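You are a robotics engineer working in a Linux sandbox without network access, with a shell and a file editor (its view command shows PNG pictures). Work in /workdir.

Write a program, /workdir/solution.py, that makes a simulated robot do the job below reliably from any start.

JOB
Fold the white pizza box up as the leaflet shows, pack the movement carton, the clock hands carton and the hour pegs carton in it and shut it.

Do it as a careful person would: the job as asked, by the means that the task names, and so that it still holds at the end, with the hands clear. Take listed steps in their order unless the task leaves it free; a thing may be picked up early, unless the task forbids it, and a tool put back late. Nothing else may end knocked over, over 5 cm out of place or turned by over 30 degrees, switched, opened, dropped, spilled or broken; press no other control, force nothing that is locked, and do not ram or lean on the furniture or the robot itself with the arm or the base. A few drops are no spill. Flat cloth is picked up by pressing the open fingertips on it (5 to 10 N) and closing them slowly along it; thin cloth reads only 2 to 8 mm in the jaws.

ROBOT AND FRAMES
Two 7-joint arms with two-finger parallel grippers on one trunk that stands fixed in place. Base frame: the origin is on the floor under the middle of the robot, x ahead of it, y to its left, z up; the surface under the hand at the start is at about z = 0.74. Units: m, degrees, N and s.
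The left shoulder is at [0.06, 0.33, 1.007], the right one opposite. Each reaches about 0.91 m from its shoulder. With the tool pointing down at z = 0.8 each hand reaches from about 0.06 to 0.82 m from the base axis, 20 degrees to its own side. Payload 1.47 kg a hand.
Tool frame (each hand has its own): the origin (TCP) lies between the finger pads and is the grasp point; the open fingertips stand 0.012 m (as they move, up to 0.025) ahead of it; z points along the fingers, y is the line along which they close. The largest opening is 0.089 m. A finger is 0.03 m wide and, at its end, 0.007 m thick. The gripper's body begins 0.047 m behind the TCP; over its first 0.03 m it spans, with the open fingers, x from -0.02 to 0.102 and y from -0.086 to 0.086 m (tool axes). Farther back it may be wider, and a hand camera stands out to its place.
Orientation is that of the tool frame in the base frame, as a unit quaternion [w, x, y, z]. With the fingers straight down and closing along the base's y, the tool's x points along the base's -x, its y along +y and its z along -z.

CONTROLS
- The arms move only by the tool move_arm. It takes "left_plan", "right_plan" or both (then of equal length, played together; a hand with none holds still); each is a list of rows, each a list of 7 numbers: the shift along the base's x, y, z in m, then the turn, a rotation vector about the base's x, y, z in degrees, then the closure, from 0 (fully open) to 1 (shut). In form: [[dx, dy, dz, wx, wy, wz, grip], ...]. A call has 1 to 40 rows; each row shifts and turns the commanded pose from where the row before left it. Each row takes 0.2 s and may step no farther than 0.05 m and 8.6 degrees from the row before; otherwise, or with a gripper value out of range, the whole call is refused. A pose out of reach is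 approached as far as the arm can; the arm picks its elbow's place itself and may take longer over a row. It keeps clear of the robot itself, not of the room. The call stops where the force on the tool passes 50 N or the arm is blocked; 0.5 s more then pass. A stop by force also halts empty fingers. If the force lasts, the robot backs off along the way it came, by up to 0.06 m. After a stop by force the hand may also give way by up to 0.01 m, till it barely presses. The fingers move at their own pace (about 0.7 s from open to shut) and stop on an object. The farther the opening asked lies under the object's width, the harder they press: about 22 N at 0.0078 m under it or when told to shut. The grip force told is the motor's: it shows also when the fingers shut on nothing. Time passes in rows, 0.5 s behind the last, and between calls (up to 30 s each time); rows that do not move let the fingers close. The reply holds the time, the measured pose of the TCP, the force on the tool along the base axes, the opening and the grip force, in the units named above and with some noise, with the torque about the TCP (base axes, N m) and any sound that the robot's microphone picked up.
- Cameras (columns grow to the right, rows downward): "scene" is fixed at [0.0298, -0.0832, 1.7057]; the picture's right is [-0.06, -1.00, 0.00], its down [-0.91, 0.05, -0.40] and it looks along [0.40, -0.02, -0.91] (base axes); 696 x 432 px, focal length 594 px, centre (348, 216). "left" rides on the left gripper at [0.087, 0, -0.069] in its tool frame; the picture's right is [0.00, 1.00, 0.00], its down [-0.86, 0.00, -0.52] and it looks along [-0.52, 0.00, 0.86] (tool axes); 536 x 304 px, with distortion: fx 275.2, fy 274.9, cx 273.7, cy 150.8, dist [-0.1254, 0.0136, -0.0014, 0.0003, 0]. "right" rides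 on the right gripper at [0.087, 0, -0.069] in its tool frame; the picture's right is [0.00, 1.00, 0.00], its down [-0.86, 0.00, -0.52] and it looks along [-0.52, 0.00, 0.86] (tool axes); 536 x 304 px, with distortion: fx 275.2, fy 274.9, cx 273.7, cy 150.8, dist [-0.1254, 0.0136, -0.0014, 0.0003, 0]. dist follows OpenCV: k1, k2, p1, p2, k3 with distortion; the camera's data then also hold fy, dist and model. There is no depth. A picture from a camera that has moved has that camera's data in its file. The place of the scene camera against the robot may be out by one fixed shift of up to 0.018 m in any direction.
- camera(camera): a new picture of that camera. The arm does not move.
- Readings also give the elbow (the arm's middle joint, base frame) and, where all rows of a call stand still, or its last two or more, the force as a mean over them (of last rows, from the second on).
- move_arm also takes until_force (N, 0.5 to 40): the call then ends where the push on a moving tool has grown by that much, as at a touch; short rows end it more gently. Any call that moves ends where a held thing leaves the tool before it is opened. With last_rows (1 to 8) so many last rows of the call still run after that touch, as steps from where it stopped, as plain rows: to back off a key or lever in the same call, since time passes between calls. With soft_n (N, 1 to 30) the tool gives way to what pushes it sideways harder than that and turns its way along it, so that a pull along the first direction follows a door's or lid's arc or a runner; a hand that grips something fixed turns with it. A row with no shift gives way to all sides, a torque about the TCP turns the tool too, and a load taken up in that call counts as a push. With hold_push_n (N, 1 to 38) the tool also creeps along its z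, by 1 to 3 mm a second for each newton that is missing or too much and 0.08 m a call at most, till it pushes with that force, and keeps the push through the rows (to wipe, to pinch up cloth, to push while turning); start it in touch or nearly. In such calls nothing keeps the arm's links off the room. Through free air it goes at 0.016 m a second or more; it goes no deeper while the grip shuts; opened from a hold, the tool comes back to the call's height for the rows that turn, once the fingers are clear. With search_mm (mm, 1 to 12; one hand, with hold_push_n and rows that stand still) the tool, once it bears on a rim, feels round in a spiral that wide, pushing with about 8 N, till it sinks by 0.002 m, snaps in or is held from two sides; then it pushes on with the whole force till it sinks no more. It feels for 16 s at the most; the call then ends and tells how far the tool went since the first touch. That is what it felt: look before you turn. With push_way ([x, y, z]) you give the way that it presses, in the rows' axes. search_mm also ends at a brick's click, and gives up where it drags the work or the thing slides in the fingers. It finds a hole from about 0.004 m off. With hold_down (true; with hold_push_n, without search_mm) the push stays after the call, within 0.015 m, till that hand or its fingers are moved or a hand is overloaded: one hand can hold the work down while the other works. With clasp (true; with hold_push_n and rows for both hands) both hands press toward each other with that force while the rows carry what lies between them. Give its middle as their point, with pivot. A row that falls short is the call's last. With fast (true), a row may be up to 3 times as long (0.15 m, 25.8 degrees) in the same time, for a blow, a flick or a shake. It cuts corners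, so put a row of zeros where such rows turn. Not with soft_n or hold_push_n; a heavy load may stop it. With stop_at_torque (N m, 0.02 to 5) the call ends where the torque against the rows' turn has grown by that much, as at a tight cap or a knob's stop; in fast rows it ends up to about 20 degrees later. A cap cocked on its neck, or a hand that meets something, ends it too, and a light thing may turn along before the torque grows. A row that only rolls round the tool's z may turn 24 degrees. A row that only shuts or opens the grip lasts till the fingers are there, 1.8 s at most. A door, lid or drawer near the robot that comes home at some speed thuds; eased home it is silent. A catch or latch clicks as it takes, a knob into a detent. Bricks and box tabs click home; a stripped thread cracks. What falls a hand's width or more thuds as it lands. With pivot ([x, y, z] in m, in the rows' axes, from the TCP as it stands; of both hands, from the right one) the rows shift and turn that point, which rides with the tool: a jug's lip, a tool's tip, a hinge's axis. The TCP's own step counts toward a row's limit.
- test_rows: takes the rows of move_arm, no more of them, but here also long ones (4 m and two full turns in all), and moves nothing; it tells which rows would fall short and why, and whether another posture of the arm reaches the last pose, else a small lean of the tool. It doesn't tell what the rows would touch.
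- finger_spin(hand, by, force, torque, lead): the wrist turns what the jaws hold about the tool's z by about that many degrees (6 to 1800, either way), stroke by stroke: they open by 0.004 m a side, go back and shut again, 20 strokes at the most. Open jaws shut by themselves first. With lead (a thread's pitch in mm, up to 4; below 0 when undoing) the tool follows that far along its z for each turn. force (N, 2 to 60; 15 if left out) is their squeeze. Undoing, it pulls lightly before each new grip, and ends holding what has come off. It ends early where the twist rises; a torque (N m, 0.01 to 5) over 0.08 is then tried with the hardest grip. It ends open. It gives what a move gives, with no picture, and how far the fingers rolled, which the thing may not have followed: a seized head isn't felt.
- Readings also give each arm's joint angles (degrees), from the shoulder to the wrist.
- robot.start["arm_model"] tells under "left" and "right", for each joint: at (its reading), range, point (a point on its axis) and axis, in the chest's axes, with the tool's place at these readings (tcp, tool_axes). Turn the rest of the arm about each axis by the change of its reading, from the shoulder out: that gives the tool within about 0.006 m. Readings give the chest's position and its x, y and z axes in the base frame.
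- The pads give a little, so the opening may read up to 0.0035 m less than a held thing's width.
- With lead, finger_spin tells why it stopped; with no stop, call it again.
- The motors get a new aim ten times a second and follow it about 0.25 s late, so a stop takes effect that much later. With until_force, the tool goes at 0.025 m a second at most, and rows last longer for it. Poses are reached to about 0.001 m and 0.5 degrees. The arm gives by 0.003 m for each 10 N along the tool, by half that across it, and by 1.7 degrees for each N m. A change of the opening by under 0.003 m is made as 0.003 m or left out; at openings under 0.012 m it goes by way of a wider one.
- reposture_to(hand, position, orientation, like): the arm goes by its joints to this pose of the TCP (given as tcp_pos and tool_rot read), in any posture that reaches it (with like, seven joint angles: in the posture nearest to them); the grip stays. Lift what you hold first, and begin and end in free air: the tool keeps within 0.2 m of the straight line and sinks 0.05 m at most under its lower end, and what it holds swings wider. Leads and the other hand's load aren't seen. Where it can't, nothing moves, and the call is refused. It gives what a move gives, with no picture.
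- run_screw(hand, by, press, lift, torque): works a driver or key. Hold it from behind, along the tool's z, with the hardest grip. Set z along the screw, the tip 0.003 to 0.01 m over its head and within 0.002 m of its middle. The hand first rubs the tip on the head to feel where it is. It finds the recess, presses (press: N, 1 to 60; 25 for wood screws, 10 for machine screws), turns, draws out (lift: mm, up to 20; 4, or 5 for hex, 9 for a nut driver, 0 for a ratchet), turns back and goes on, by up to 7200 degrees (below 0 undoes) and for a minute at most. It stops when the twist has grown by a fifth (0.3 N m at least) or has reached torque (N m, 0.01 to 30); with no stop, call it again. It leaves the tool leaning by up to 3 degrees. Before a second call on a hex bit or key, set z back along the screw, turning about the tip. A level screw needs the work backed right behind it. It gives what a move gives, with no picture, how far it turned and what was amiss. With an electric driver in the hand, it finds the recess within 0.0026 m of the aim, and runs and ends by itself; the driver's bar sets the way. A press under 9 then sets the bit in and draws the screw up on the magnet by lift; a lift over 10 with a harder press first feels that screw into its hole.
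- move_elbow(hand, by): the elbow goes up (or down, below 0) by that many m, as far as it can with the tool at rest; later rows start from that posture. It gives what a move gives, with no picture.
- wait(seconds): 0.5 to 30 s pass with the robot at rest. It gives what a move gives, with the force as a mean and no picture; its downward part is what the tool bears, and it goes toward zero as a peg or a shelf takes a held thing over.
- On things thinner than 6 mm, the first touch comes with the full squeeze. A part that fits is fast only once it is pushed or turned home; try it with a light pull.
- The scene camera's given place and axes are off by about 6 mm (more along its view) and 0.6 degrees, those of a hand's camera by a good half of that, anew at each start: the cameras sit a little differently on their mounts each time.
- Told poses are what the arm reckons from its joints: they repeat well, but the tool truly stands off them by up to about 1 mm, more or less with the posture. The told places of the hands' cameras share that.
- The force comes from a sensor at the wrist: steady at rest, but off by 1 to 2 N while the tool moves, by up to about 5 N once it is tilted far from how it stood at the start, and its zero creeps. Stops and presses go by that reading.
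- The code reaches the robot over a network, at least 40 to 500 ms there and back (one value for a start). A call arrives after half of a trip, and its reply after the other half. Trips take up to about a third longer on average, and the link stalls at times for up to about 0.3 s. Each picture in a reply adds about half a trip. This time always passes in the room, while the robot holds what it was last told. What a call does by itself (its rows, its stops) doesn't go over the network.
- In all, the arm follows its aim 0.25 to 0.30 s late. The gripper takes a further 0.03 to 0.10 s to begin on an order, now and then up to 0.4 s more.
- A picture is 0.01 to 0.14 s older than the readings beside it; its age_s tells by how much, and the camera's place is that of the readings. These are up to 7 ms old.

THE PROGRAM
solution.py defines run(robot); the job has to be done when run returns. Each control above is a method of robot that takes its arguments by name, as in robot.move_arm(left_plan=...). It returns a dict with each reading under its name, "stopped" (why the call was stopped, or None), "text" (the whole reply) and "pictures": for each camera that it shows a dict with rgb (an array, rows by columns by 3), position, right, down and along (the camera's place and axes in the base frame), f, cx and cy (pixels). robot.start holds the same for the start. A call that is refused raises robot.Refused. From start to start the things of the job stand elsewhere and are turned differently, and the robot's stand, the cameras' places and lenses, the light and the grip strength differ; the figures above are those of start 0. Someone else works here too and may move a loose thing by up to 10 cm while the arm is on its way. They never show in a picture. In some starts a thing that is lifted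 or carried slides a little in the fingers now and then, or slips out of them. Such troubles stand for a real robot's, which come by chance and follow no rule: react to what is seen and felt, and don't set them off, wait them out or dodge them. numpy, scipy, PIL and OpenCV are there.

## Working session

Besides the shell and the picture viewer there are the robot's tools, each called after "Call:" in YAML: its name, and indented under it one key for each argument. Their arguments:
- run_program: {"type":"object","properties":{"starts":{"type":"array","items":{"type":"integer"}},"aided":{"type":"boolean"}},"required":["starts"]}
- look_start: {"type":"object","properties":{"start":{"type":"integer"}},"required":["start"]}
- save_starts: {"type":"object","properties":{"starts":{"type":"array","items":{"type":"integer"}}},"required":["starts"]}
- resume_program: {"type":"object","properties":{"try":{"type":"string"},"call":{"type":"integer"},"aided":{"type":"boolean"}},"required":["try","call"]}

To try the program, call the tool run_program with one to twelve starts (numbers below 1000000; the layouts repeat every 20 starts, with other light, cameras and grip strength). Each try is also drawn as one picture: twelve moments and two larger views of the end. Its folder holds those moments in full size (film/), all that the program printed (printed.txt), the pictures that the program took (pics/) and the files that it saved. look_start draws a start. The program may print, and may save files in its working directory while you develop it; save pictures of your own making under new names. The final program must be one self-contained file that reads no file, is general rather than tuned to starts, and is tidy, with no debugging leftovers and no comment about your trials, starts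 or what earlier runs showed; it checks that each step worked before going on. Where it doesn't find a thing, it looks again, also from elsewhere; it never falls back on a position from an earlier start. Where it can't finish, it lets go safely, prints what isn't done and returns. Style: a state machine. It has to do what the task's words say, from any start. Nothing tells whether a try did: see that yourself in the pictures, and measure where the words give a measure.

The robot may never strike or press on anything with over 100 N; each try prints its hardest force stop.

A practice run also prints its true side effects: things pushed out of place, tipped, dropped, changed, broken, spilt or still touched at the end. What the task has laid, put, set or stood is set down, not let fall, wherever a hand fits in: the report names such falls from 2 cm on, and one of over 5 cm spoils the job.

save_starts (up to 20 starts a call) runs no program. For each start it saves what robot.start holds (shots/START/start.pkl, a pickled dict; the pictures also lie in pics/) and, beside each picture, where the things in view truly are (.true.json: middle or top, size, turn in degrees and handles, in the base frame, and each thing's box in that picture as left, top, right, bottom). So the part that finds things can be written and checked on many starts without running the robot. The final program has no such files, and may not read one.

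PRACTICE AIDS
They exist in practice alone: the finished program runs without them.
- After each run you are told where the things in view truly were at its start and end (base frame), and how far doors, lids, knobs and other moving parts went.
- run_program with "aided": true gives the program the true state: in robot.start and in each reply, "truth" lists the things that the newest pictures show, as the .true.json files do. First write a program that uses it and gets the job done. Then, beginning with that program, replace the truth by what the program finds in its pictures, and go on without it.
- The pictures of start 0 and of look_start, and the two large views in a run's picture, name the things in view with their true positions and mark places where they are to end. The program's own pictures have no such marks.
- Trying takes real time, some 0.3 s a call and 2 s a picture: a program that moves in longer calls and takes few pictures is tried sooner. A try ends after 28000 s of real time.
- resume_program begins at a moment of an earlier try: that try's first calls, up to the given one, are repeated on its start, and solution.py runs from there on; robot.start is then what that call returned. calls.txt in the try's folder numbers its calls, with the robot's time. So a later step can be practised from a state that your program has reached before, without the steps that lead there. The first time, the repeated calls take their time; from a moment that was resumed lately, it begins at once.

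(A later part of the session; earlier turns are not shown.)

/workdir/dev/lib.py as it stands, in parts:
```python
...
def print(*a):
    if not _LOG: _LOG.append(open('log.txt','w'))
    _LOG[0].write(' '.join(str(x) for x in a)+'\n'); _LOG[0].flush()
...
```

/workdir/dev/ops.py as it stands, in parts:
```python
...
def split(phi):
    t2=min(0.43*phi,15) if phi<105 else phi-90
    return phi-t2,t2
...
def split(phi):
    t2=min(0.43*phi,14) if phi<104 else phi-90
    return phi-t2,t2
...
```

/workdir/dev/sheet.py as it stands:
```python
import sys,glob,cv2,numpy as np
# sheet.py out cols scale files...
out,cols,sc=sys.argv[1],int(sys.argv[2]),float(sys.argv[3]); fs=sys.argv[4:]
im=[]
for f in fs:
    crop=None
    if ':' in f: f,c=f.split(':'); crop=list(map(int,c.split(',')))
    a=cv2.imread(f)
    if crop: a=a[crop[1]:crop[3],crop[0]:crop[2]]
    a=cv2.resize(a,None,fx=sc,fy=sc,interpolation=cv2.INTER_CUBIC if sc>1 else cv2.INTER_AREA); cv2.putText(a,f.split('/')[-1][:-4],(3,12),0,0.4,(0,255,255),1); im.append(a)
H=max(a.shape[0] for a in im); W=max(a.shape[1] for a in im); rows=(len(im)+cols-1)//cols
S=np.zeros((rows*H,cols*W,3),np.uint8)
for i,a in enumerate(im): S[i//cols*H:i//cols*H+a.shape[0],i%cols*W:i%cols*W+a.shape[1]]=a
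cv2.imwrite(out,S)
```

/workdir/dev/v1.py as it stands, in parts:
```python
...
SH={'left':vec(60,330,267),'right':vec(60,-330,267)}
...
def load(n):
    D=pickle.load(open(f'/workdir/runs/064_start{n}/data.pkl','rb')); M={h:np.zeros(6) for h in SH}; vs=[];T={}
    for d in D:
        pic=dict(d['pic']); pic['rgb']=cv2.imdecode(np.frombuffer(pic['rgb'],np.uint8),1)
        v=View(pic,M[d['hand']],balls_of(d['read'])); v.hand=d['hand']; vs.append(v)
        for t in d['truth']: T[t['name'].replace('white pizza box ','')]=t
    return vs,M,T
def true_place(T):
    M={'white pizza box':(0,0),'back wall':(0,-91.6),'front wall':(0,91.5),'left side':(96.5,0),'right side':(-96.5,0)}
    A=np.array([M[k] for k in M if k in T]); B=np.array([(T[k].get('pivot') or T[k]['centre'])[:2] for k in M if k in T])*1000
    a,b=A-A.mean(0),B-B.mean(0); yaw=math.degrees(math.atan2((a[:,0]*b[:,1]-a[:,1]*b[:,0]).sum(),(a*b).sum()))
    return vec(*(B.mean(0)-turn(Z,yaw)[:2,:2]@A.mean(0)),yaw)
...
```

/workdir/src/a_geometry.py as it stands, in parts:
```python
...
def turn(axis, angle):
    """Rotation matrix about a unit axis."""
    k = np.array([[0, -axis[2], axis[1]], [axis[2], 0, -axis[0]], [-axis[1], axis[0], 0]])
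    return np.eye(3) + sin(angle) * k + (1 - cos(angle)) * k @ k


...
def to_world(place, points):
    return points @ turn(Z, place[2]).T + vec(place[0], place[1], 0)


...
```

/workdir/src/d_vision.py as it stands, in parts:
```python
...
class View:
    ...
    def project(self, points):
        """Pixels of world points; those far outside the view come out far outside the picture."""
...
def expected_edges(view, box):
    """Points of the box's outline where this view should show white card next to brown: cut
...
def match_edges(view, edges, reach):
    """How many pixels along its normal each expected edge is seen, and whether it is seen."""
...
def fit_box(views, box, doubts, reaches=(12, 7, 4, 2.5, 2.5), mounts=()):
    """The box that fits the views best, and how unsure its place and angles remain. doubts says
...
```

View /workdir/v/a.png

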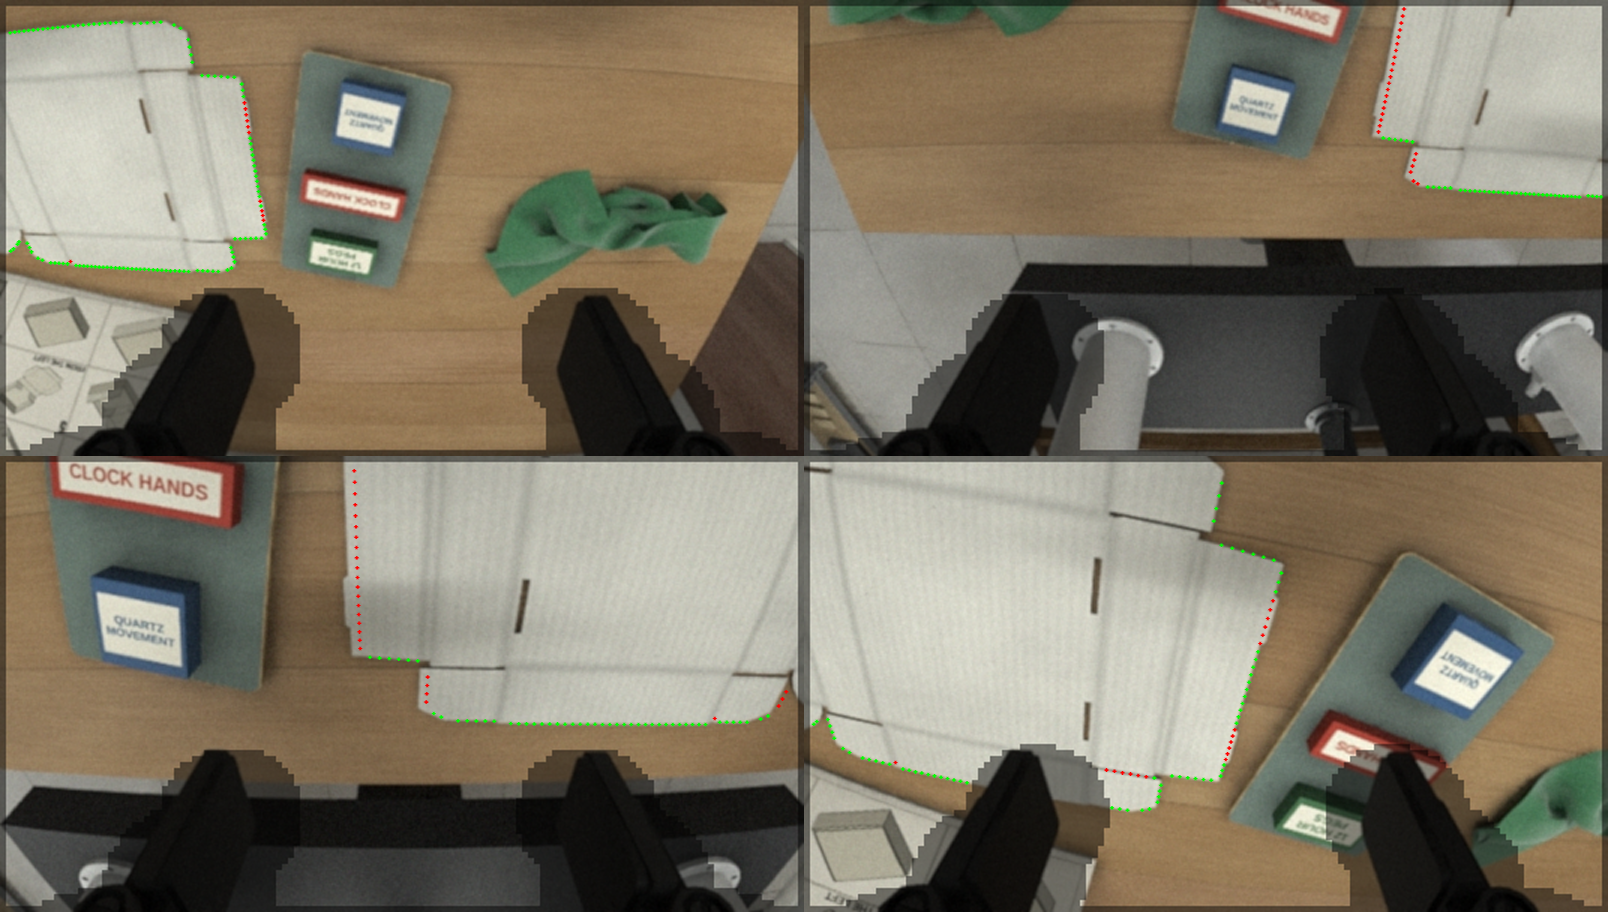

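```bash
cd /workdir; cat > /tmp/o.py <<'E'
exec(open('dev/v1.py').read().split("if __name__")[0])
import copy
S={}
for n in (1,2,5,9,14,19):
    vs,M,T=load(n); tp=true_place(T); ms=[]
    for v in vs:
        keep=v.mount; v.mount=np.zeros(6)
        b,_=fit_box([v],Box(tp),{},reaches=(14,10,7,4,2.5,2.5),mounts=[v.mount]); e=expected_edges(v,b); o,s=match_edges(v,e,2)
        s&=~((e.flat[:,1]>192)&(abs(abs(e.flat[:,0])-53)<22))
        v.mount=keep; ms.append((v,e.flat[s],e.pixels[s]+e.normals[s]*o[s,None],e.normals[s]))
    S[n]=(ms,M,tp)
def solve(n,use):
    ms,M,tp=S[n]
    sig=np.r_[[30,30,10],np.tile([4,4,4,.4,.4,.4, 1.5 if 'f' in use else 1e-4, 1 if 'b' in use else 1e-4, *[1 if 'a' in use else 1e-4]*3, *[3 if 'c' in use else 1e-4]*2, 2 if 'k' in use else 1e-4, .3 if 'y' in use else 1e-4],2)]
    def res(x,full=False):
        x=x*sig; out=[]
        for v,flat,px,nr in ms:
            q=x[3:18] if v.hand=='left' else x[18:]
            w=copy.copy(v); w.mount=q[:6]; w.focal=v.focal*(1+q[6]/100); w.centre=v.centre+q[11:13]; w.dist=v.dist+[q[13]/100,0,0,0,0]
            P=to_world(tp+x[:3],flat); P=(P-SH[v.hand])@turn(Z,q[14])+SH[v.hand]-q[8:11]
            out.append(dot(w.project(P)-px,nr)+q[7])
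        r=np.concatenate(out)
        return r if full else np.r_[r*0.6,x/sig]
    s=least_squares(res,np.zeros(33),loss='soft_l1'); x=s.x*sig
    return res(s.x,True).std(),x
for use in ('','f','b','a','c','k','y','fb','fba','fbck','fbacky'):
    print(use)
    for n in S:
        r,x=solve(n,use); 
        if use in('fb','fba','fbacky'): print('  ',n,round(r,2),x[:3],x[3:18],x[18:])
        else: print('  ',round(r,2),x[:3],end='')
    print()
E
python3 /tmp/o.py | sed 's/  */ /g'
```

```text
 0.7 [-0.48 -0.24 -0.11] 0.51 [-0.06 0.95 -0.21] 0.77 [ 1.07 -0.97 -0.15] 0.57 [1.12 2.46 0.26] 0.64 [-0.22 1.01 -0.16] 0.57 [-0.28 0.16 -0.17]
f
 0.66 [-0.38 -0.13 -0.09] 0.49 [ 0.02 0.98 -0.19] 0.69 [ 1.08 -0.82 -0.17] 0.49 [1.07 2.38 0.25] 0.57 [ 0. 1.1 -0.12] 0.53 [-0.14 0.22 -0.16]
b
 0.57 [-0.09 -0.83 -0.25] 0.48 [-0.16 0.78 -0.23] 0.62 [ 1.43 -1.27 -0.29] 0.49 [1.33 2.1 0.17] 0.54 [ 0.24 0.57 -0.25] 0.56 [-0.08 -0.03 -0.19]
a
 0.38 [-0.38 0.17 -0.19] 0.45 [-0.48 0.83 -0.34] 0.46 [ 1.58 0.05 -0.05] 0.47 [1.27 2.81 0.21] 0.41 [-0.02 1.37 -0.16] 0.42 [-0.12 0.32 -0.19]
c
 0.68 [-0.53 -0.26 -0.11] 0.5 [-0.04 0.94 -0.21] 0.74 [ 1.06 -0.97 -0.15] 0.53 [1.09 2.36 0.26] 0.62 [-0.29 0.97 -0.16] 0.56 [-0.34 0.14 -0.16]
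k
 0.67 [-0.49 -0.13 -0.09] 0.5 [-0.04 0.96 -0.2 ] 0.69 [ 1.13 -0.65 -0.17] 0.55 [1.07 2.43 0.27] 0.61 [-0.12 0.97 -0.16] 0.53 [-0.17 0.16 -0.16]
y
 0.42 [-0.87 0.66 -0.04] 0.45 [ 0.18 2.03 -0.18] 0.51 [ 0.61 -0.53 -0.07] 0.47 [1.04 3.21 0.32] 0.42 [-0.28 1.93 0.02] 0.41 [-0.22 0.93 -0.03]
fb
 1 0.55 [ 0.03 -0.72 -0.23] [ 1.76 0.26 2.17 0.69 -0.04 0.03 -0.57 1.04 -0. -0. -0. -0. -0. -0. -0. ] [ 0.37 0.3 7.21 0.33 -0.37 -0.23 -0.68 0.26 0. 0. -0. 0. -0. -0. 0. ]
 2 0.47 [-0.06 0.83 -0.21] [-0.46 -0.06 -0.85 0.07 -0.07 -0.03 -0.4 0.23 0. 0. 0. -0. 0. -0. 0. ] [ 1.47 4.08 5.07 -0.51 -0.05 -0.12 -0.42 -0.18 -0. -0. -0. 0. -0. -0. 0. ]
 5 0.55 [ 1.38 -1.1 -0.31] [-1.69 -2.39 0.72 0.06 0.19 -0.05 -1.41 1.01 -0. -0. -0. -0. 0. 0. -0. ] [ 2.58 -3.04 8.23 0.24 0.07 -0.33 -1.24 0.33 0. 0. -0. -0. -0. -0. 0. ]
 9 0.41 [1.27 2.03 0.17] [ 0.65 -2.29 -0.71 0.37 -0.19 0.24 -1.37 0.73 0. -0. -0. -0. -0. 0. -0. ] [ 2.96 -0.18 8.97 -0.02 -0.11 0.04 -0.64 0.07 -0. 0. -0. 0. 0. 0. 0. ]
 14 0.47 [ 0.53 0.72 -0.19] [ 4.19 -3.46 -1.14 0.43 -0.33 -0.3 -0.54 0.81 -0. -0. -0. -0. -0. -0. -0. ] [-2.09 -3.85 7.14 0.12 -0.41 0.42 -1.33 0.61 0. 0. -0. 0. -0. 0. 0. ]
 19 0.51 [ 0.16 0.08 -0.17] [ 2.17 -4.63 4.91 0.6 -0.17 -0.36 -0.51 0.27 0. -0. -0. -0. -0. -0. -0. ] [ 0.1 -0.21 7.95 0.15 -0. -0.19 -1.07 0.32 -0. 0. -0. -0. -0. -0. 0. ]

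fba
 1 0.38 [-0.3 0.11 -0.19] [ 1.5 1.99 1.75 0.31 -0.07 0.07 0.09 0.13 0.05 -1.38 -0.03 -0. -0. -0. -0. ] [ 0.45 1.09 5.73 0.21 -0.35 -0.22 -0.26 0.08 -0.05 1.38 -0.15 0. -0. -0. 0. ]
 2 0.42 [-0.26 0.7 -0.33] [-0.38 -0.29 -1.74 0.12 -0.02 -0.18 -0.25 0.26 0.82 0.23 0.07 0. 0. -0. -0. ] [ 1.42 3.4 5.07 -0.36 -0.05 -0.18 -0.63 0.13 -0.82 -0.23 -0.07 0. 0. -0. 0. ]
 5 0.45 [ 1.57 -0.14 -0.09] [-2.62 -1.5 -1.75 -0.15 -0.02 0.16 -0.41 0.26 -0.88 -1.29 0.03 -0. 0. 0. -0. ] [ 2.34 -2.45 6.25 0.15 -0.03 -0.17 -0.65 0.09 0.87 1.29 -0.25 -0. -0. -0. -0. ]
 9 0.39 [1.27 2.24 0.14] [ 0.62 -2.12 -1.17 0.33 -0.2 0.24 -1.19 0.54 0.08 -0.36 0. -0. -0. 0. 0. ] [ 3.04 -0.08 8.57 -0.01 -0.1 0.01 -0.61 0.09 -0.09 0.36 -0.2 0. 0. 0. -0. ]
 14 0.32 [ 0.38 1.32 -0.17] [ 4.46 -1.88 -0.85 0.11 -0.3 -0.22 -0.29 0.2 -0.07 -1.11 -0.01 -0. -0. -0. -0. ] [-1.95 -3.25 6.14 0.04 -0.38 0.42 -1.15 0.52 0.07 1.11 -0.25 0. -0. 0. 0. ]
 19 0.37 [ 0.03 0.53 -0.18] [ 2.32 -2.78 4.13 0.26 -0.14 -0.31 -0.09 -0.25 0.17 -1.12 -0.22 0. -0. -0. -0. ] [ 0.35 0.16 6.39 0.13 0.06 -0.21 -0.81 0.34 -0.17 1.12 -0.18 -0. -0. -0. 0. ]

fbck
 0.52 [ 0.05 -0.74 -0.22] 0.45 [-0.03 0.8 -0.21] 0.52 [ 1.41 -1. -0.31] 0.4 [1.32 2.01 0.16] 0.43 [ 0.59 0.71 -0.19] 0.5 [ 0.1 0.03 -0.17]
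fbacky
 1 0.37 [-0.32 0.13 -0.17] [ 1.12 1.92 1.19 0.2 0.02 0.11 0.37 0.22 0.01 -1.19 -0.01 -0.87 -0.62 -0.16 -0.02] [ 0.84 0.79 5.54 0.07 -0.55 -0.22 -0.12 0.13 -0.01 1.19 -0.16 1.36 -0.91 -0.17 0.03]
 2 0.38 [ 0.16 2. -0.11] [-0.48 -0.12 -2.03 0.12 -0. -0.13 -0.14 0.2 0.26 0.82 0.09 -0.25 0.24 -0.03 0.07] [ 2.23 3.19 5.32 -0.26 -0.39 -0.2 -0.71 0.12 -0.26 -0.83 -0.08 2.42 0.33 -0.03 0.26]
 5 0.41 [ 1.21 -0.91 -0.16] [-3.32 -1.52 -1.89 0.14 0.16 0.22 -0.43 0.25 -0.25 -1.16 0.04 -1.59 1.37 0.09 -0.17] [ 1.75 -2.94 5.44 0.02 0.1 -0.14 0.01 0.02 0.25 1.16 -0.25 -1.3 -0.96 -0.63 -0.11]
 9 0.37 [1.4 2.33 0.12] [ 0.14 -2.19 0.03 0.06 -0.17 0.22 -1.74 0.5 0.02 -0.56 -0.06 -0.57 -1.4 0.33 0.03] [ 3.42 0.09 8.7 -0.06 -0.24 0.01 -0.76 0.12 -0.02 0.56 -0.2 1.07 -0.12 0.13 -0.01]
 14 0.3 [ 0.28 1.63 -0.07] [ 3.88 -1.77 -1.41 -0.02 -0.12 -0.17 -0.03 0.22 0.06 -0.48 0.02 -1.53 -0.47 -0.11 -0.06] [-1.88 -3.45 6.76 -0.21 -0.36 0.39 -1.42 0.6 -0.06 0.48 -0.27 0.03 -1.43 0.19 0.12]
 19 0.35 [-0.02 1.25 -0.01] [ 2.24 -2.41 4.2 0.07 -0.08 -0.23 -0.08 -0.31 0.13 -0.27 -0.23 -0.48 -0.54 0. -0.04] [ 0.23 -0.04 5.61 -0.03 0.11 -0.23 -0.45 0.31 -0.12 0.27 -0.17 -0.26 -0.9 -0.23 0.21]
```

```bash
cd /workdir; python3 dev/sheet.py v/a.png 4 0.58 $(for i in $(seq 0 19); do ls shots/$i/pics/*scene.png; done)
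```

```text
(no output)
```

View /workdir/v/a.png

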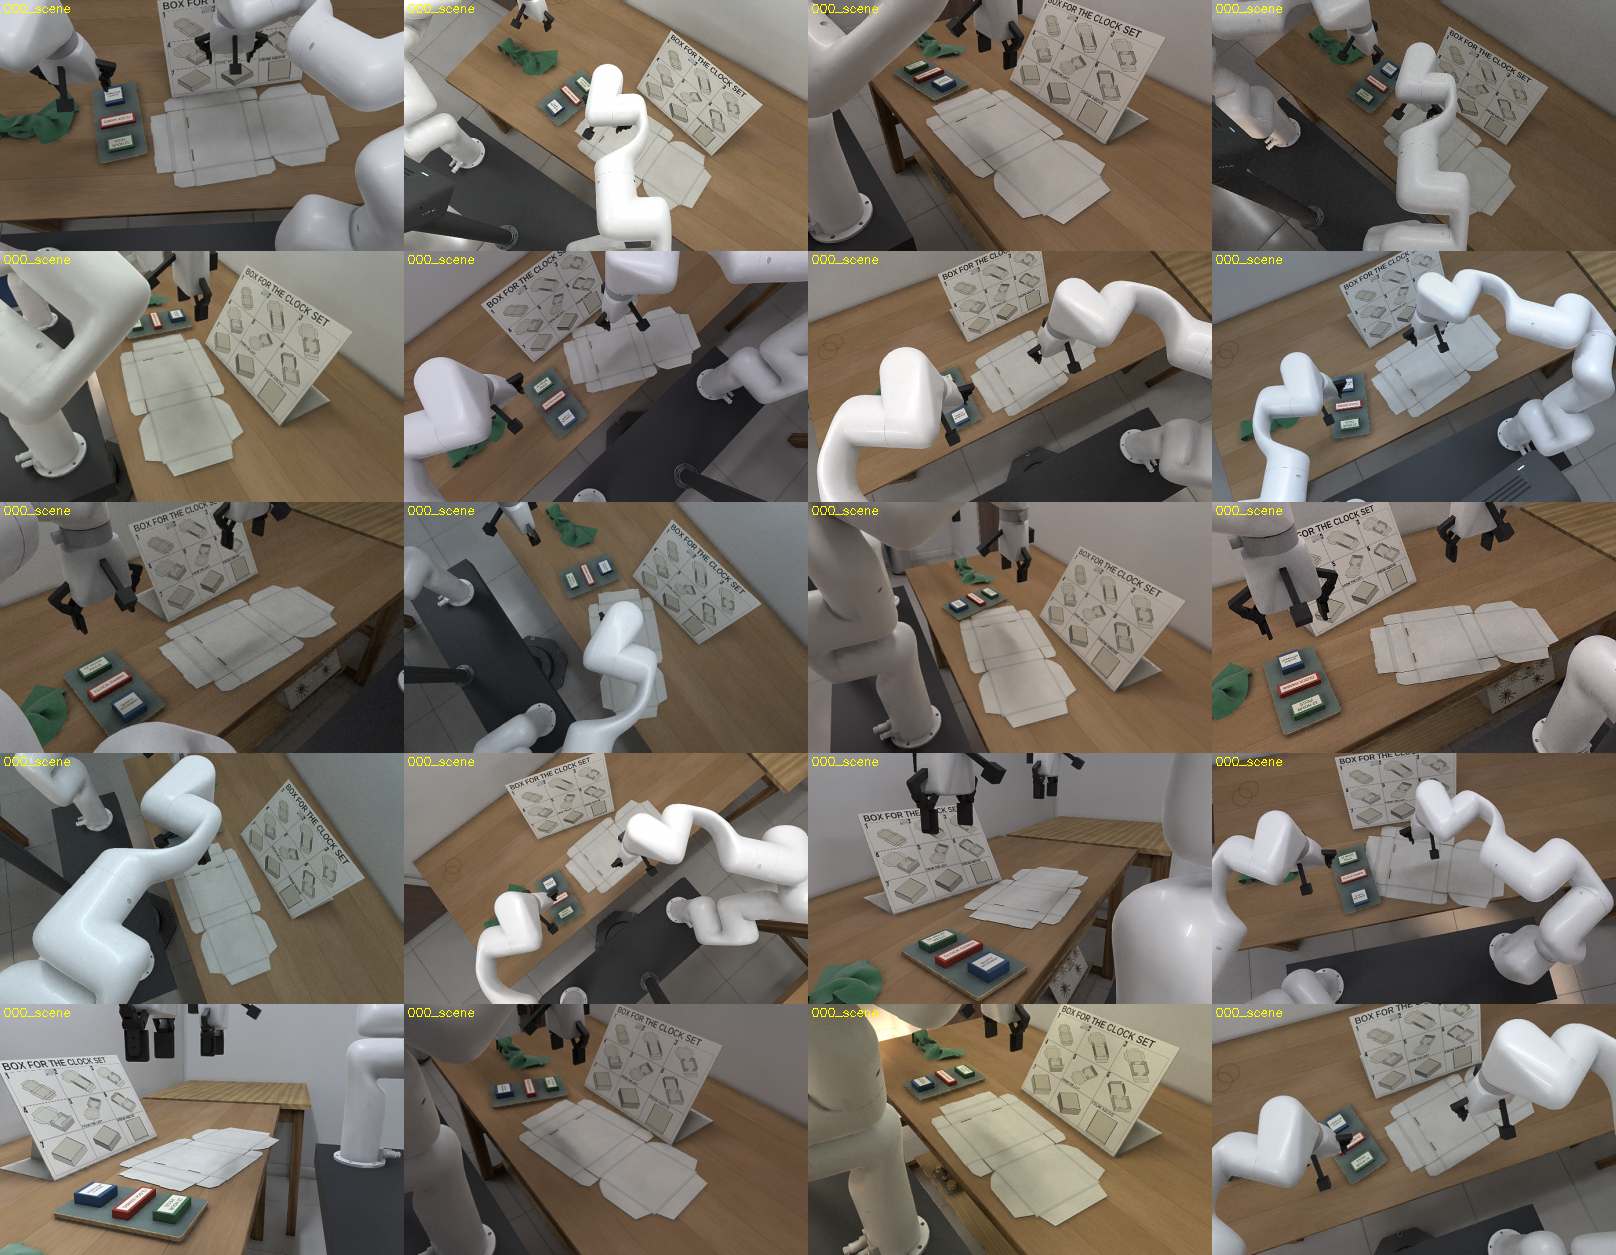

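```bash
cd /workdir; for n in 040 041 042 043 044; do echo "=== $n"; sed -n '/^def main/,$p' runs/${n}_start0/solution.py; head -3 runs/${n}_start0/calls.txt | cut -c1-150;  done; for n in 042 043 044 045 046 047; do echo "== $n"; cat $(find runs/${n}_start0 -name log.txt) | sed "s/'\([lr]b[e]\|[lr]s\)': [0-9.]*,\? \?//g; s/err\[[^]]*\] rot[0-9.]*//; s/  */ /g" | cut -c1-150; done
```

```text
=== 040
def main(robot):
    g=Rig(robot); g.retruth(); h='left'; cam=Y; H=V(-96.5,0,0); e=-X
    P=lambda t: press_pose(g,H,e,49.1,cam,t,0,8)
    A=lambda: g.ang('right side',cams=['left'])
    def release(t):
        g.go(left=[P(a) for a in np.linspace(t,70,10)[1:]]); A()
    A(); g.wait(4,hands=[h]); A(); release(150)
    g.go(left=[P(a) for a in np.linspace(70,137,10)[1:]]); A(); g.wait(4,hands=[h]); A(); release(137)
    g.go(left=[P(a) for a in np.linspace(70,160,10)[1:]]); A(); g.wait(4,hands=[h]); A(); release(150)
    g.go(left=[P(a) for a in np.linspace(70,166,10)[1:]]); A(); g.wait(4,hands=[h]); A(); release(150)
1 0.1 s camera
2 3.5 s move_arm
3 8.5 s move_arm
=== 041
def main(robot):
    g=Rig(robot); g.retruth(); h='left'; cam=X
    N=('front wall','wall top','inner wall')
    precrease(g,h,cam); g.ang(*N)
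    R=frame(-Z,cam)
    g.go(left=g.pose((0,170,130),R,1))
    g.go(left=g.pose((0,170,65),R,1))
    g.go(left=[push_pose(g,cam,t,np.interp(t,(40,80),(25,42)),36) for t in np.linspace(42,89,8)],tag='up'); g.ang(*N)
    for k0,k1 in ((42,65),(65,85),(85,105),(105,125)):
        g.go(left=[push_pose(g,cam,89,k,36,np.interp(k,(110,170),(0,-12))) for k in np.linspace(k0,k1,5)[1:]],tag=f'knee {k1}'); g.ang(*N)
        if g.force(h)[2]>15: break
    g.look('left')
1 0.1 s camera
2 3.5 s move_arm
3 8.5 s move_arm
=== 042
def main(robot):
    g=Rig(robot); g.set_box(0.418,-0.155,5.2); h='left'; cam=X
    N=('front wall','wall top','inner wall')
    for k0,k1 in ((125,145),(145,160),(160,172),(172,180),(180,186)):
        g.go(left=[push_pose(g,cam,89,k,36,np.interp(k,(110,170),(0,-12))) for k in np.linspace(k0,k1,5)[1:]],tag=f'knee {k1}'); g.ang(*N)
        if np.linalg.norm(g.force(h))>25: break
    g.look('left')
    g.off(h,(0,-20,0)); g.off(h,(0,0,90)); g.ang(*N); g.look('left')
1 0.1 s camera
2 3.5 s move_arm
3 8.5 s move_arm
=== 043
def main(robot):
    g=Rig(robot); g.retruth(); h='left'; cam=X
    N=('front wall','wall top','inner wall')
    p=wall_pose(g,cam,40,15,0.25,8)
    g.go(left=(p[0]+Z*0.07,p[1],p[2])); g.go(left=p)
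    g.go(left=[wall_pose(g,cam,t,15,0.25,np.interp(t,(50,89),(8,5))) for t in np.linspace(46,89,8)],tag='wall'); g.ang(*N)
    g.go(left=[wall_pose(g,cam,89,15,gr,5) for gr in (0.33,0.41,0.49,0.49)],tag='narrow'); g.ang(*N)
    for a0,a1 in ((180,200),(200,220),(220,235),(235,247)):
        g.go(left=[roll_pose(g,cam,a,np.interp(a,(180,235),(15,0)),90,35) for a in np.linspace(a0,a1,5)[1:]],tag=f'roll {a1}'); g.ang(*N)
    p=g.pose((0,88,13),frame(-Z,cam),1)
    g.go(left=[p,p],tag='pinch'); g.ang(*N); print(g.r['left_grasp_force']); g.look('left')
    g.wait(2); g.ang(*N)
1 0.1 s camera
2 3.5 s move_arm
3 8.5 s move_arm
=== 044
def main(robot):
    g=Rig(robot); g.set_box(0.417,-0.1512,5.65); h='left'; cam=X; g.g[h]=1
    N=('front wall','wall top','inner wall')
    def P(lam,v,z): return g.pose((0,v,z),scoop_frame(Y,cam,lam),1)
    for lam,v,z in ((0,85,19),(5,86,20),(10,87,20.5),(15,88,20.5),(8,88,19.5),(0,88,18),(-5,88,17)):
        g.go(left=[P(lam,v,z)]*2,tag=f'lean {lam}',turn=3); g.ang(*N)
    g.go(left=g.pose((0,88,19),frame(-Z,cam),0.6),tag='open'); g.ang(*N); g.off(h,(0,0,80)); g.ang(*N); g.look('left')
1 0.1 s camera
2 3.5 s move_arm
3 8.5 s move_arm
== 042
[1] 251.0 knee 145 | l tip[ 0.5 52.9 24.6] F[ 0.9 -4.6 2.6] w0.0
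 angles {'iw': 35.0, 'wt': 98.0, 'fw': 90.2, 'rfe': 92.6, 'lfe': 90.7, }
[3] 252.5 knee 160 | l tip[ 0.1 60.3 19.1] F[ 2.1 -7.3 2. ] w0.0
 angles {'iw': 52.3, 'wt': 97.9, 'fw': 89.7, 'rfe': 91.2, 'lfe': 89.6, }
[5] 254.1 knee 172 | l tip[-0. 64.8 17. ] F[ 2.2 -8.9 1.1] w0.0
 angles {'iw': 61.4, 'wt': 97.4, 'fw': 88.7, 'rfe': 89.6, 'lfe': 89.5, }
[7] 255.6 knee 180 | l tip[-0.8 67.5 18.6] F[ 1.6 -15.3 1.6] w0.0
 angles {'iw': 61.7, 'wt': 97.2, 'fw': 88.7, 'rfe': 89.6, 'lfe': 89.5, }
[9] 257.2 knee 186 | l tip[-1.3 68.7 19.1] F[ 1.5 -17.8 3.6] w0.0
 angles {'iw': 61.9, 'wt': 97.1, 'fw': 88.7, 'rfe': 89.6, 'lfe': 89.5, }
[11] look left ([0.417, -0.151, 0.741], -174.0, 0) {'iw': 62.0, 'wt': 97.1, 'fw': 88.7, 'rfe': 89.6, 'lfe': 89.5, }
[12] 258.2 | l tip[ 0.5 60.6 13.7] F[-0.3 -1.7 2.8] w0.0
[13] 260.3 | l tip[ 1.2 61.6 102.4] F[-0.1 -0.4 0.2] w0.0
 angles {'iw': 33.1, 'wt': 56.6, 'fw': 51.2, 'lfe': 88.8, 'rfe': 88.7}
[15] look left ([0.417, -0.151, 0.741], -174.0, 0) {'iw': 33.1, 'wt': 56.6, 'fw': 51.2, 'lfe': 88.8, 'rfe': 88.7}
== 043
[1] look scene ([0.417, -0.151, 0.741], -174.0, 0) {'iw': 33.1, 'wt': 56.6, 'fw': 51.2, 'lfe': 88.8, 'rfe': 88.7}
 box [ 417. -151.2] 5.65
[2] 262.0 | l tip[ -0.2 95.3 103.4] F[-0.1 -0.2 -0.3] w67.2
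[3] 263.9 | l tip[ 0.5 95.8 33.4] F[ 0.2 0.1 -0.5] w67.2
[4] 266.2 wall | l tip[-0.1 62.6 54. ] F[-0. 1.6 -1.5] w67.5
 angles {'iw': 33.1, 'wt': 56.5, 'fw': 86.7, 'rfe': 89.3, 'lfe': 89.3, }
[6] 267.7 narrow | l tip[-0.1 72.9 51. ] F[0. 1.1 0.8] w45.9
 angles {'iw': 33.1, 'wt': 58.1, 'fw': 86.9, 'rfe': 90.5, 'lfe': 90.2, }
[8] 269.3 roll 200 | l tip[ 0.7 72. 36.5] F[0.4 2.3 2.7] w41.7
 angles {'wt': 71.9, 'iw': 39.9, 'fw': 90.5, 'rfe': 92.9, 'lfe': 91.6, }
[10] 270.8 roll 220 | l tip[ 0.5 74.9 29.9] F[-0.1 3.8 4.6] w35.6
 angles {'wt': 81.0, 'iw': 46.0, 'fw': 90.5, 'rfe': 93.1, 'lfe': 91.7, }
[12] 272.4 roll 235 | l tip[ 0.6 77.8 25.4] F[-1.1 2. 4.4] w29.7
 angles {'wt': 89.6, 'iw': 51.0, 'fw': 90.5, 'lfe': 91.4, 'rfe': 92.8, }
[14] 273.9 roll 247 | l tip[ 0.6 80.8 20.7] F[-0.3 2.5 5.3] w24.1
 angles {'wt': 95.8, 'iw': 57.0, 'fw': 90.4, 'rfe': 92.1, 'lfe': 91.0, }
[16] 275.1 pinch | l tip[ 0.6 83.3 19.8] F[-0. -3.4 9.8] w20.4
 angles {'wt': 95.8, 'iw': 63.7, 'fw': 88.7, 'lfe': 89.5, 'rfe': 89.5, }
20.7
[18] look left ([0.417, -0.151, 0.741], -174.0, 0) {'wt': 95.7, 'iw': 63.8, 'fw': 88.7, 'lfe': 89.5, 'rfe': 89.5, }
[19] 277.9 wait | l tip[ 0.6 83.4 19.8] F[-0. -3.4 9.7] w20.4 | r tip[ 0.5 -54.9 3. ] err[ 6.7 -0.5 14.4] rot0.1 F[-0.4 2.2 31.6] w0.0
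 angles {'wt': 94.9, 'iw': 65.0, 'fw': 88.7, 'lfe': 89.5, 'rfe': 89.5, }
== 044
[1] 279.1 lean 0 | l tip[ 0.5 83.5 20.1] F[ 0.1 -1.9 3. ] w20.4
 angles {'wt': 94.6, 'iw': 65.4, 'fw': 88.8, 'lfe': 89.5, 'rfe': 89.5, }
[3] 280.4 lean 5 | l tip[ 0.7 83.6 20.7] F[ 2.2 -4.8 1.9] w19.6
 angles {'wt': 92.0, 'iw': 69.1, 'fw': 88.8, 'lfe': 89.5, 'rfe': 89.5, }
[5] 281.7 lean 10 | l tip[ 0.6 84.5 21.4] F[ 1.7 -4.2 0.4] w17.6
 angles {'wt': 85.6, 'fw': 88.6, 'iw': 78.7, 'lfe': 89.5, 'rfe': 89.5, }
[7] 283.2 lean 15 | l tip[ 0.8 84.7 21.9] F[ 1. -6. 1.] w17.1
 angles {'wt': 83.9, 'fw': 88.6, 'iw': 81.2, 'rfe': 89.5, 'lfe': 89.5, }
[9] 284.8 lean 8 | l tip[ 0.6 85.1 22.5] F[-0.3 -2.6 5.2] w16.8
 angles {'wt': 83.8, 'iw': 81.4, 'fw': 88.6, 'lfe': 89.5, 'rfe': 89.5, }
[11] 286.3 lean 0 | l tip[ 0.6 85.2 22.1] F[ 0.8 -2.1 7.5] w17.1
 angles {'wt': 83.7, 'iw': 81.6, 'fw': 88.7, 'lfe': 89.5, 'rfe': 89.5, }
[13] 287.6 lean -5 | l tip[ 0.7 85.1 21.7] F[-1.8 2. 11. ] w18.8
 angles {'wt': 78.5, 'iw': 86.8, 'fw': 90.6, 'lfe': 91.6, 'rfe': 91.6, }
[15] 288.6 open | l tip[ 0.2 89.1 18.8] F[ 0.7 -3.1 -0.4] w36.4
 angles {'wt': 82.4, 'fw': 88.2, 'iw': 75.7, 'rfe': 89.4, 'lfe': 89.5, }
[17] 290.5 | l tip[ 0.3 89.9 98.7] F[ 0.1 -0.2 -0.1] w35.6
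 angles {'iw': 47.8, 'wt': 56.6, 'fw': 52.2, 'rfe': 88.8, 'lfe': 88.9}
[19] look left ([0.417, -0.151, 0.741], -174.0, 0) {'iw': 47.8, 'wt': 56.6, 'fw': 52.2, 'rfe': 88.8, 'lfe': 88.9}
== 045
[1] look scene ([0.417, -0.151, 0.741], -174.0, 0) {'iw': 33.1, 'wt': 56.6, 'fw': 51.2, 'lfe': 88.8, 'rfe': 88.7}
 box [ 417. -151.2] 5.65
[2] 262.0 | l tip[ -0.3 95.2 102.4] F[-0.2 -0.2 -0.3] w67.2
[3] 263.9 | l tip[ 0.7 96.7 34.1] F[ 0.4 0.1 -0.4] w67.2
[4] 266.2 wall | l tip[ 0.2 61.6 53.7] F[-0.3 2.2 -2. ] w67.5
[5] 267.6 narrow | l tip[-0.4 72.6 50.3] F[1.1 0.7 0.3] w47.3
[6] 269.8 roll 220 | l tip[ 0.9 75.3 29.8] F[0.9 0.4 2.1] w37.5
 angles {'wt': 81.7, 'iw': 46.6, 'fw': 88.0, 'rfe': 90.5, 'lfe': 90.5, }
[8] 272.2 roll 245 | l tip[ 0.6 81.7 24.9] F[ 0.1 -0.5 3.1] w31.9
 angles {'wt': 91.9, 'iw': 55.9, 'fw': 90.2, 'rfe': 92.1, 'lfe': 92.1, }
[10] 274.0 pinch 255 (left) | l tip[ 0. 85.1 21.5] F[ 0.1 -1.8 1.4] w27.2 STOP stopped in row 3 (left hand): the held thing left the tool; the command
[10] 274.0 pinch 255 | l tip[ 0. 85.1 21.5] F[ 0.1 -1.8 1.4] w27.2
 angles {'wt': 96.3, 'iw': 61.8, 'fw': 89.6, 'rfe': 90.6, 'lfe': 90.5, }
[12] 275.4 pinch 270 | l tip[-0.3 86.3 22.1] F[-1.4 -3.9 3.4] w22.1
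 angles {'wt': 78.2, 'iw': 87.2, 'fw': 90.5, 'rfe': 90.5, 'lfe': 90.5, }
[14] 277.5 wait | l tip[ 0. 88.9 22.6] F[-1.6 -0. 5.4] w17.6 | r tip[ 0.6 -54.8 3.2] err[ 6.7 -0.5 14.4] rot0.1 F[-0.2 2.2 31.4] w0.0
 angles {'wt': 68.9, 'iw': 105.1, 'fw': 90.5, 'rfe': 91.1, 'lfe': 91.1, }
[16] 278.7 down | l tip[ 0. 89.6 22.6] F[-2.6 2.2 18.2] w17.1
 angles {'wt': 68.6, 'iw': 106.6, 'fw': 90.5, 'rfe': 91.0, 'lfe': 91.0, }
[18] 279.8 open | l tip[-0.2 91.9 16. ] F[ 0.2 -0.4 0.3] w36.1
 angles {'iw': 104.5, 'wt': 70.3, 'fw': 89.4, 'rfe': 89.6, 'lfe': 89.6, }
[20] 281.1 | l tip[-0.5 87.2 96.4] F[-0.1 -0.4 0.1] w36.1
 angles {'wt': 70.3, 'iw': 104.5, 'fw': 89.4, 'rfe': 89.6, 'lfe': 89.6}
[22] look left ([0.417, -0.151, 0.741], -174.0, 0) {'wt': 70.3, 'iw': 104.5, 'fw': 89.4, 'rfe': 89.6, 'lfe': 89.6}
== 046
[1] 282.4 | l tip[-0.2 87.3 69.5] F[-0.2 -0.3 -0.4] w31.1
[2] 283.8 | l tip[ 0.7 87.5 9.7] F[-0. -0.5 -0.1] w31.1
[3] 285.4 pinch | l tip[-0.2 88.8 8.5] F[-1.1 2.3 0.4] w10.9
 angles {'iw': 110.4, 'fw': 90.5, 'wt': 69.6, 'rfe': 90.0, 'lfe': 90.0, }
taken
[5] 288.1 wait | l tip[-0.2 88.8 8.5] F[-1. 2. 0.3] w10.9
 angles {'iw': 110.4, 'fw': 90.5, 'wt': 69.6, 'rfe': 90.0, 'lfe': 90.0, }
[7] 289.4 open | l tip[-0.4 89.5 8.1] F[ 0.1 -0.2 0. ] w30.8
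 angles {'iw': 104.6, 'fw': 89.7, 'wt': 74.2, 'rfe': 89.6, 'lfe': 89.6, }
[9] 290.9 | l tip[ -0.5 84.3 107.5] F[ 0.1 -0.5 -0.1] w30.8
 angles {'wt': 75.1, 'iw': 103.8, 'fw': 89.6, 'rfe': 89.6, 'lfe': 89.6}
[11] look left ([0.417, -0.151, 0.741], -174.0, 0) {'wt': 75.1, 'iw': 103.8, 'fw': 89.6, 'rfe': 89.6, 'lfe': 89.6}
== 047
[1] 292.6 | l tip[ 0.4 84. 80.2] F[-0. -0.2 0.1] w0.0
[2] 293.4 | l tip[-0.1 83.7 62.1] F[-0.1 -0.2 0.2] w0.0
[3] 295.1 touch | l tip[-0.7 83.8 53.1] F[-0.1 -0.4 -0.1] w0.0 STOP touch
 !! heard=click, click
[4] 296.9 press 8 | l tip[ 0.5 82.4 52.6] F[-1. 1.3 6.9] w0.0
['stopped', 'text', 'time', "left joints allow a turn about the tool's z of", 'chest position', 'chest axes', 'truth', 'pictures']
 angles {'wt': 80.7, 'iw': 98.3, 'fw': 90.5, 'lfe': 90.8, }
[6] 298.9 press 15 | l tip[ 0.5 82.3 52.2] F[-2.9 5. 14.9] w0.0
['stopped', 'text', 'time', "left joints allow a turn about the tool's z of", 'chest position', 'chest axes', 'truth', 'pictures']
 angles {'wt': 81.5, 'iw': 97.5, 'fw': 90.6, 'lfe': 90.9, }
[8] 300.8 press 25 | l tip[ 0.7 82.2 51. ] F[-5.5 8.7 26.1] w0.0
['stopped', 'text', 'time', "left joints allow a turn about the tool's z of", 'chest position', 'chest axes', 'truth', 'pictures']
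 angles {'wt': 89.8, 'iw': 89.3, 'fw': 90.6, 'lfe': 90.7, }
[10] 302.8 press 35 | l tip[ 0.7 82. 50.5] F[-6.1 11.8 33.9] w0.0
['stopped', 'text', 'time', "left joints allow a turn about the tool's z of", 'chest position', 'chest axes', 'truth', 'pictures']
 angles {'wt': 93.8, 'iw': 85.4, 'fw': 90.7, 'lfe': 90.6, }
[12] 303.9 | l tip[ 0. 84.3 112.1] F[ 0.5 -0.2 -0.2] w0.0
 angles {'wt': 93.8, 'iw': 85.4, 'fw': 89.4, 'lfe': 89.6}
[14] look left ([0.417, -0.151, 0.741], -174.0, 0) {'wt': 93.8, 'iw': 85.4, 'fw': 89.4, 'lfe': 89.6}
```

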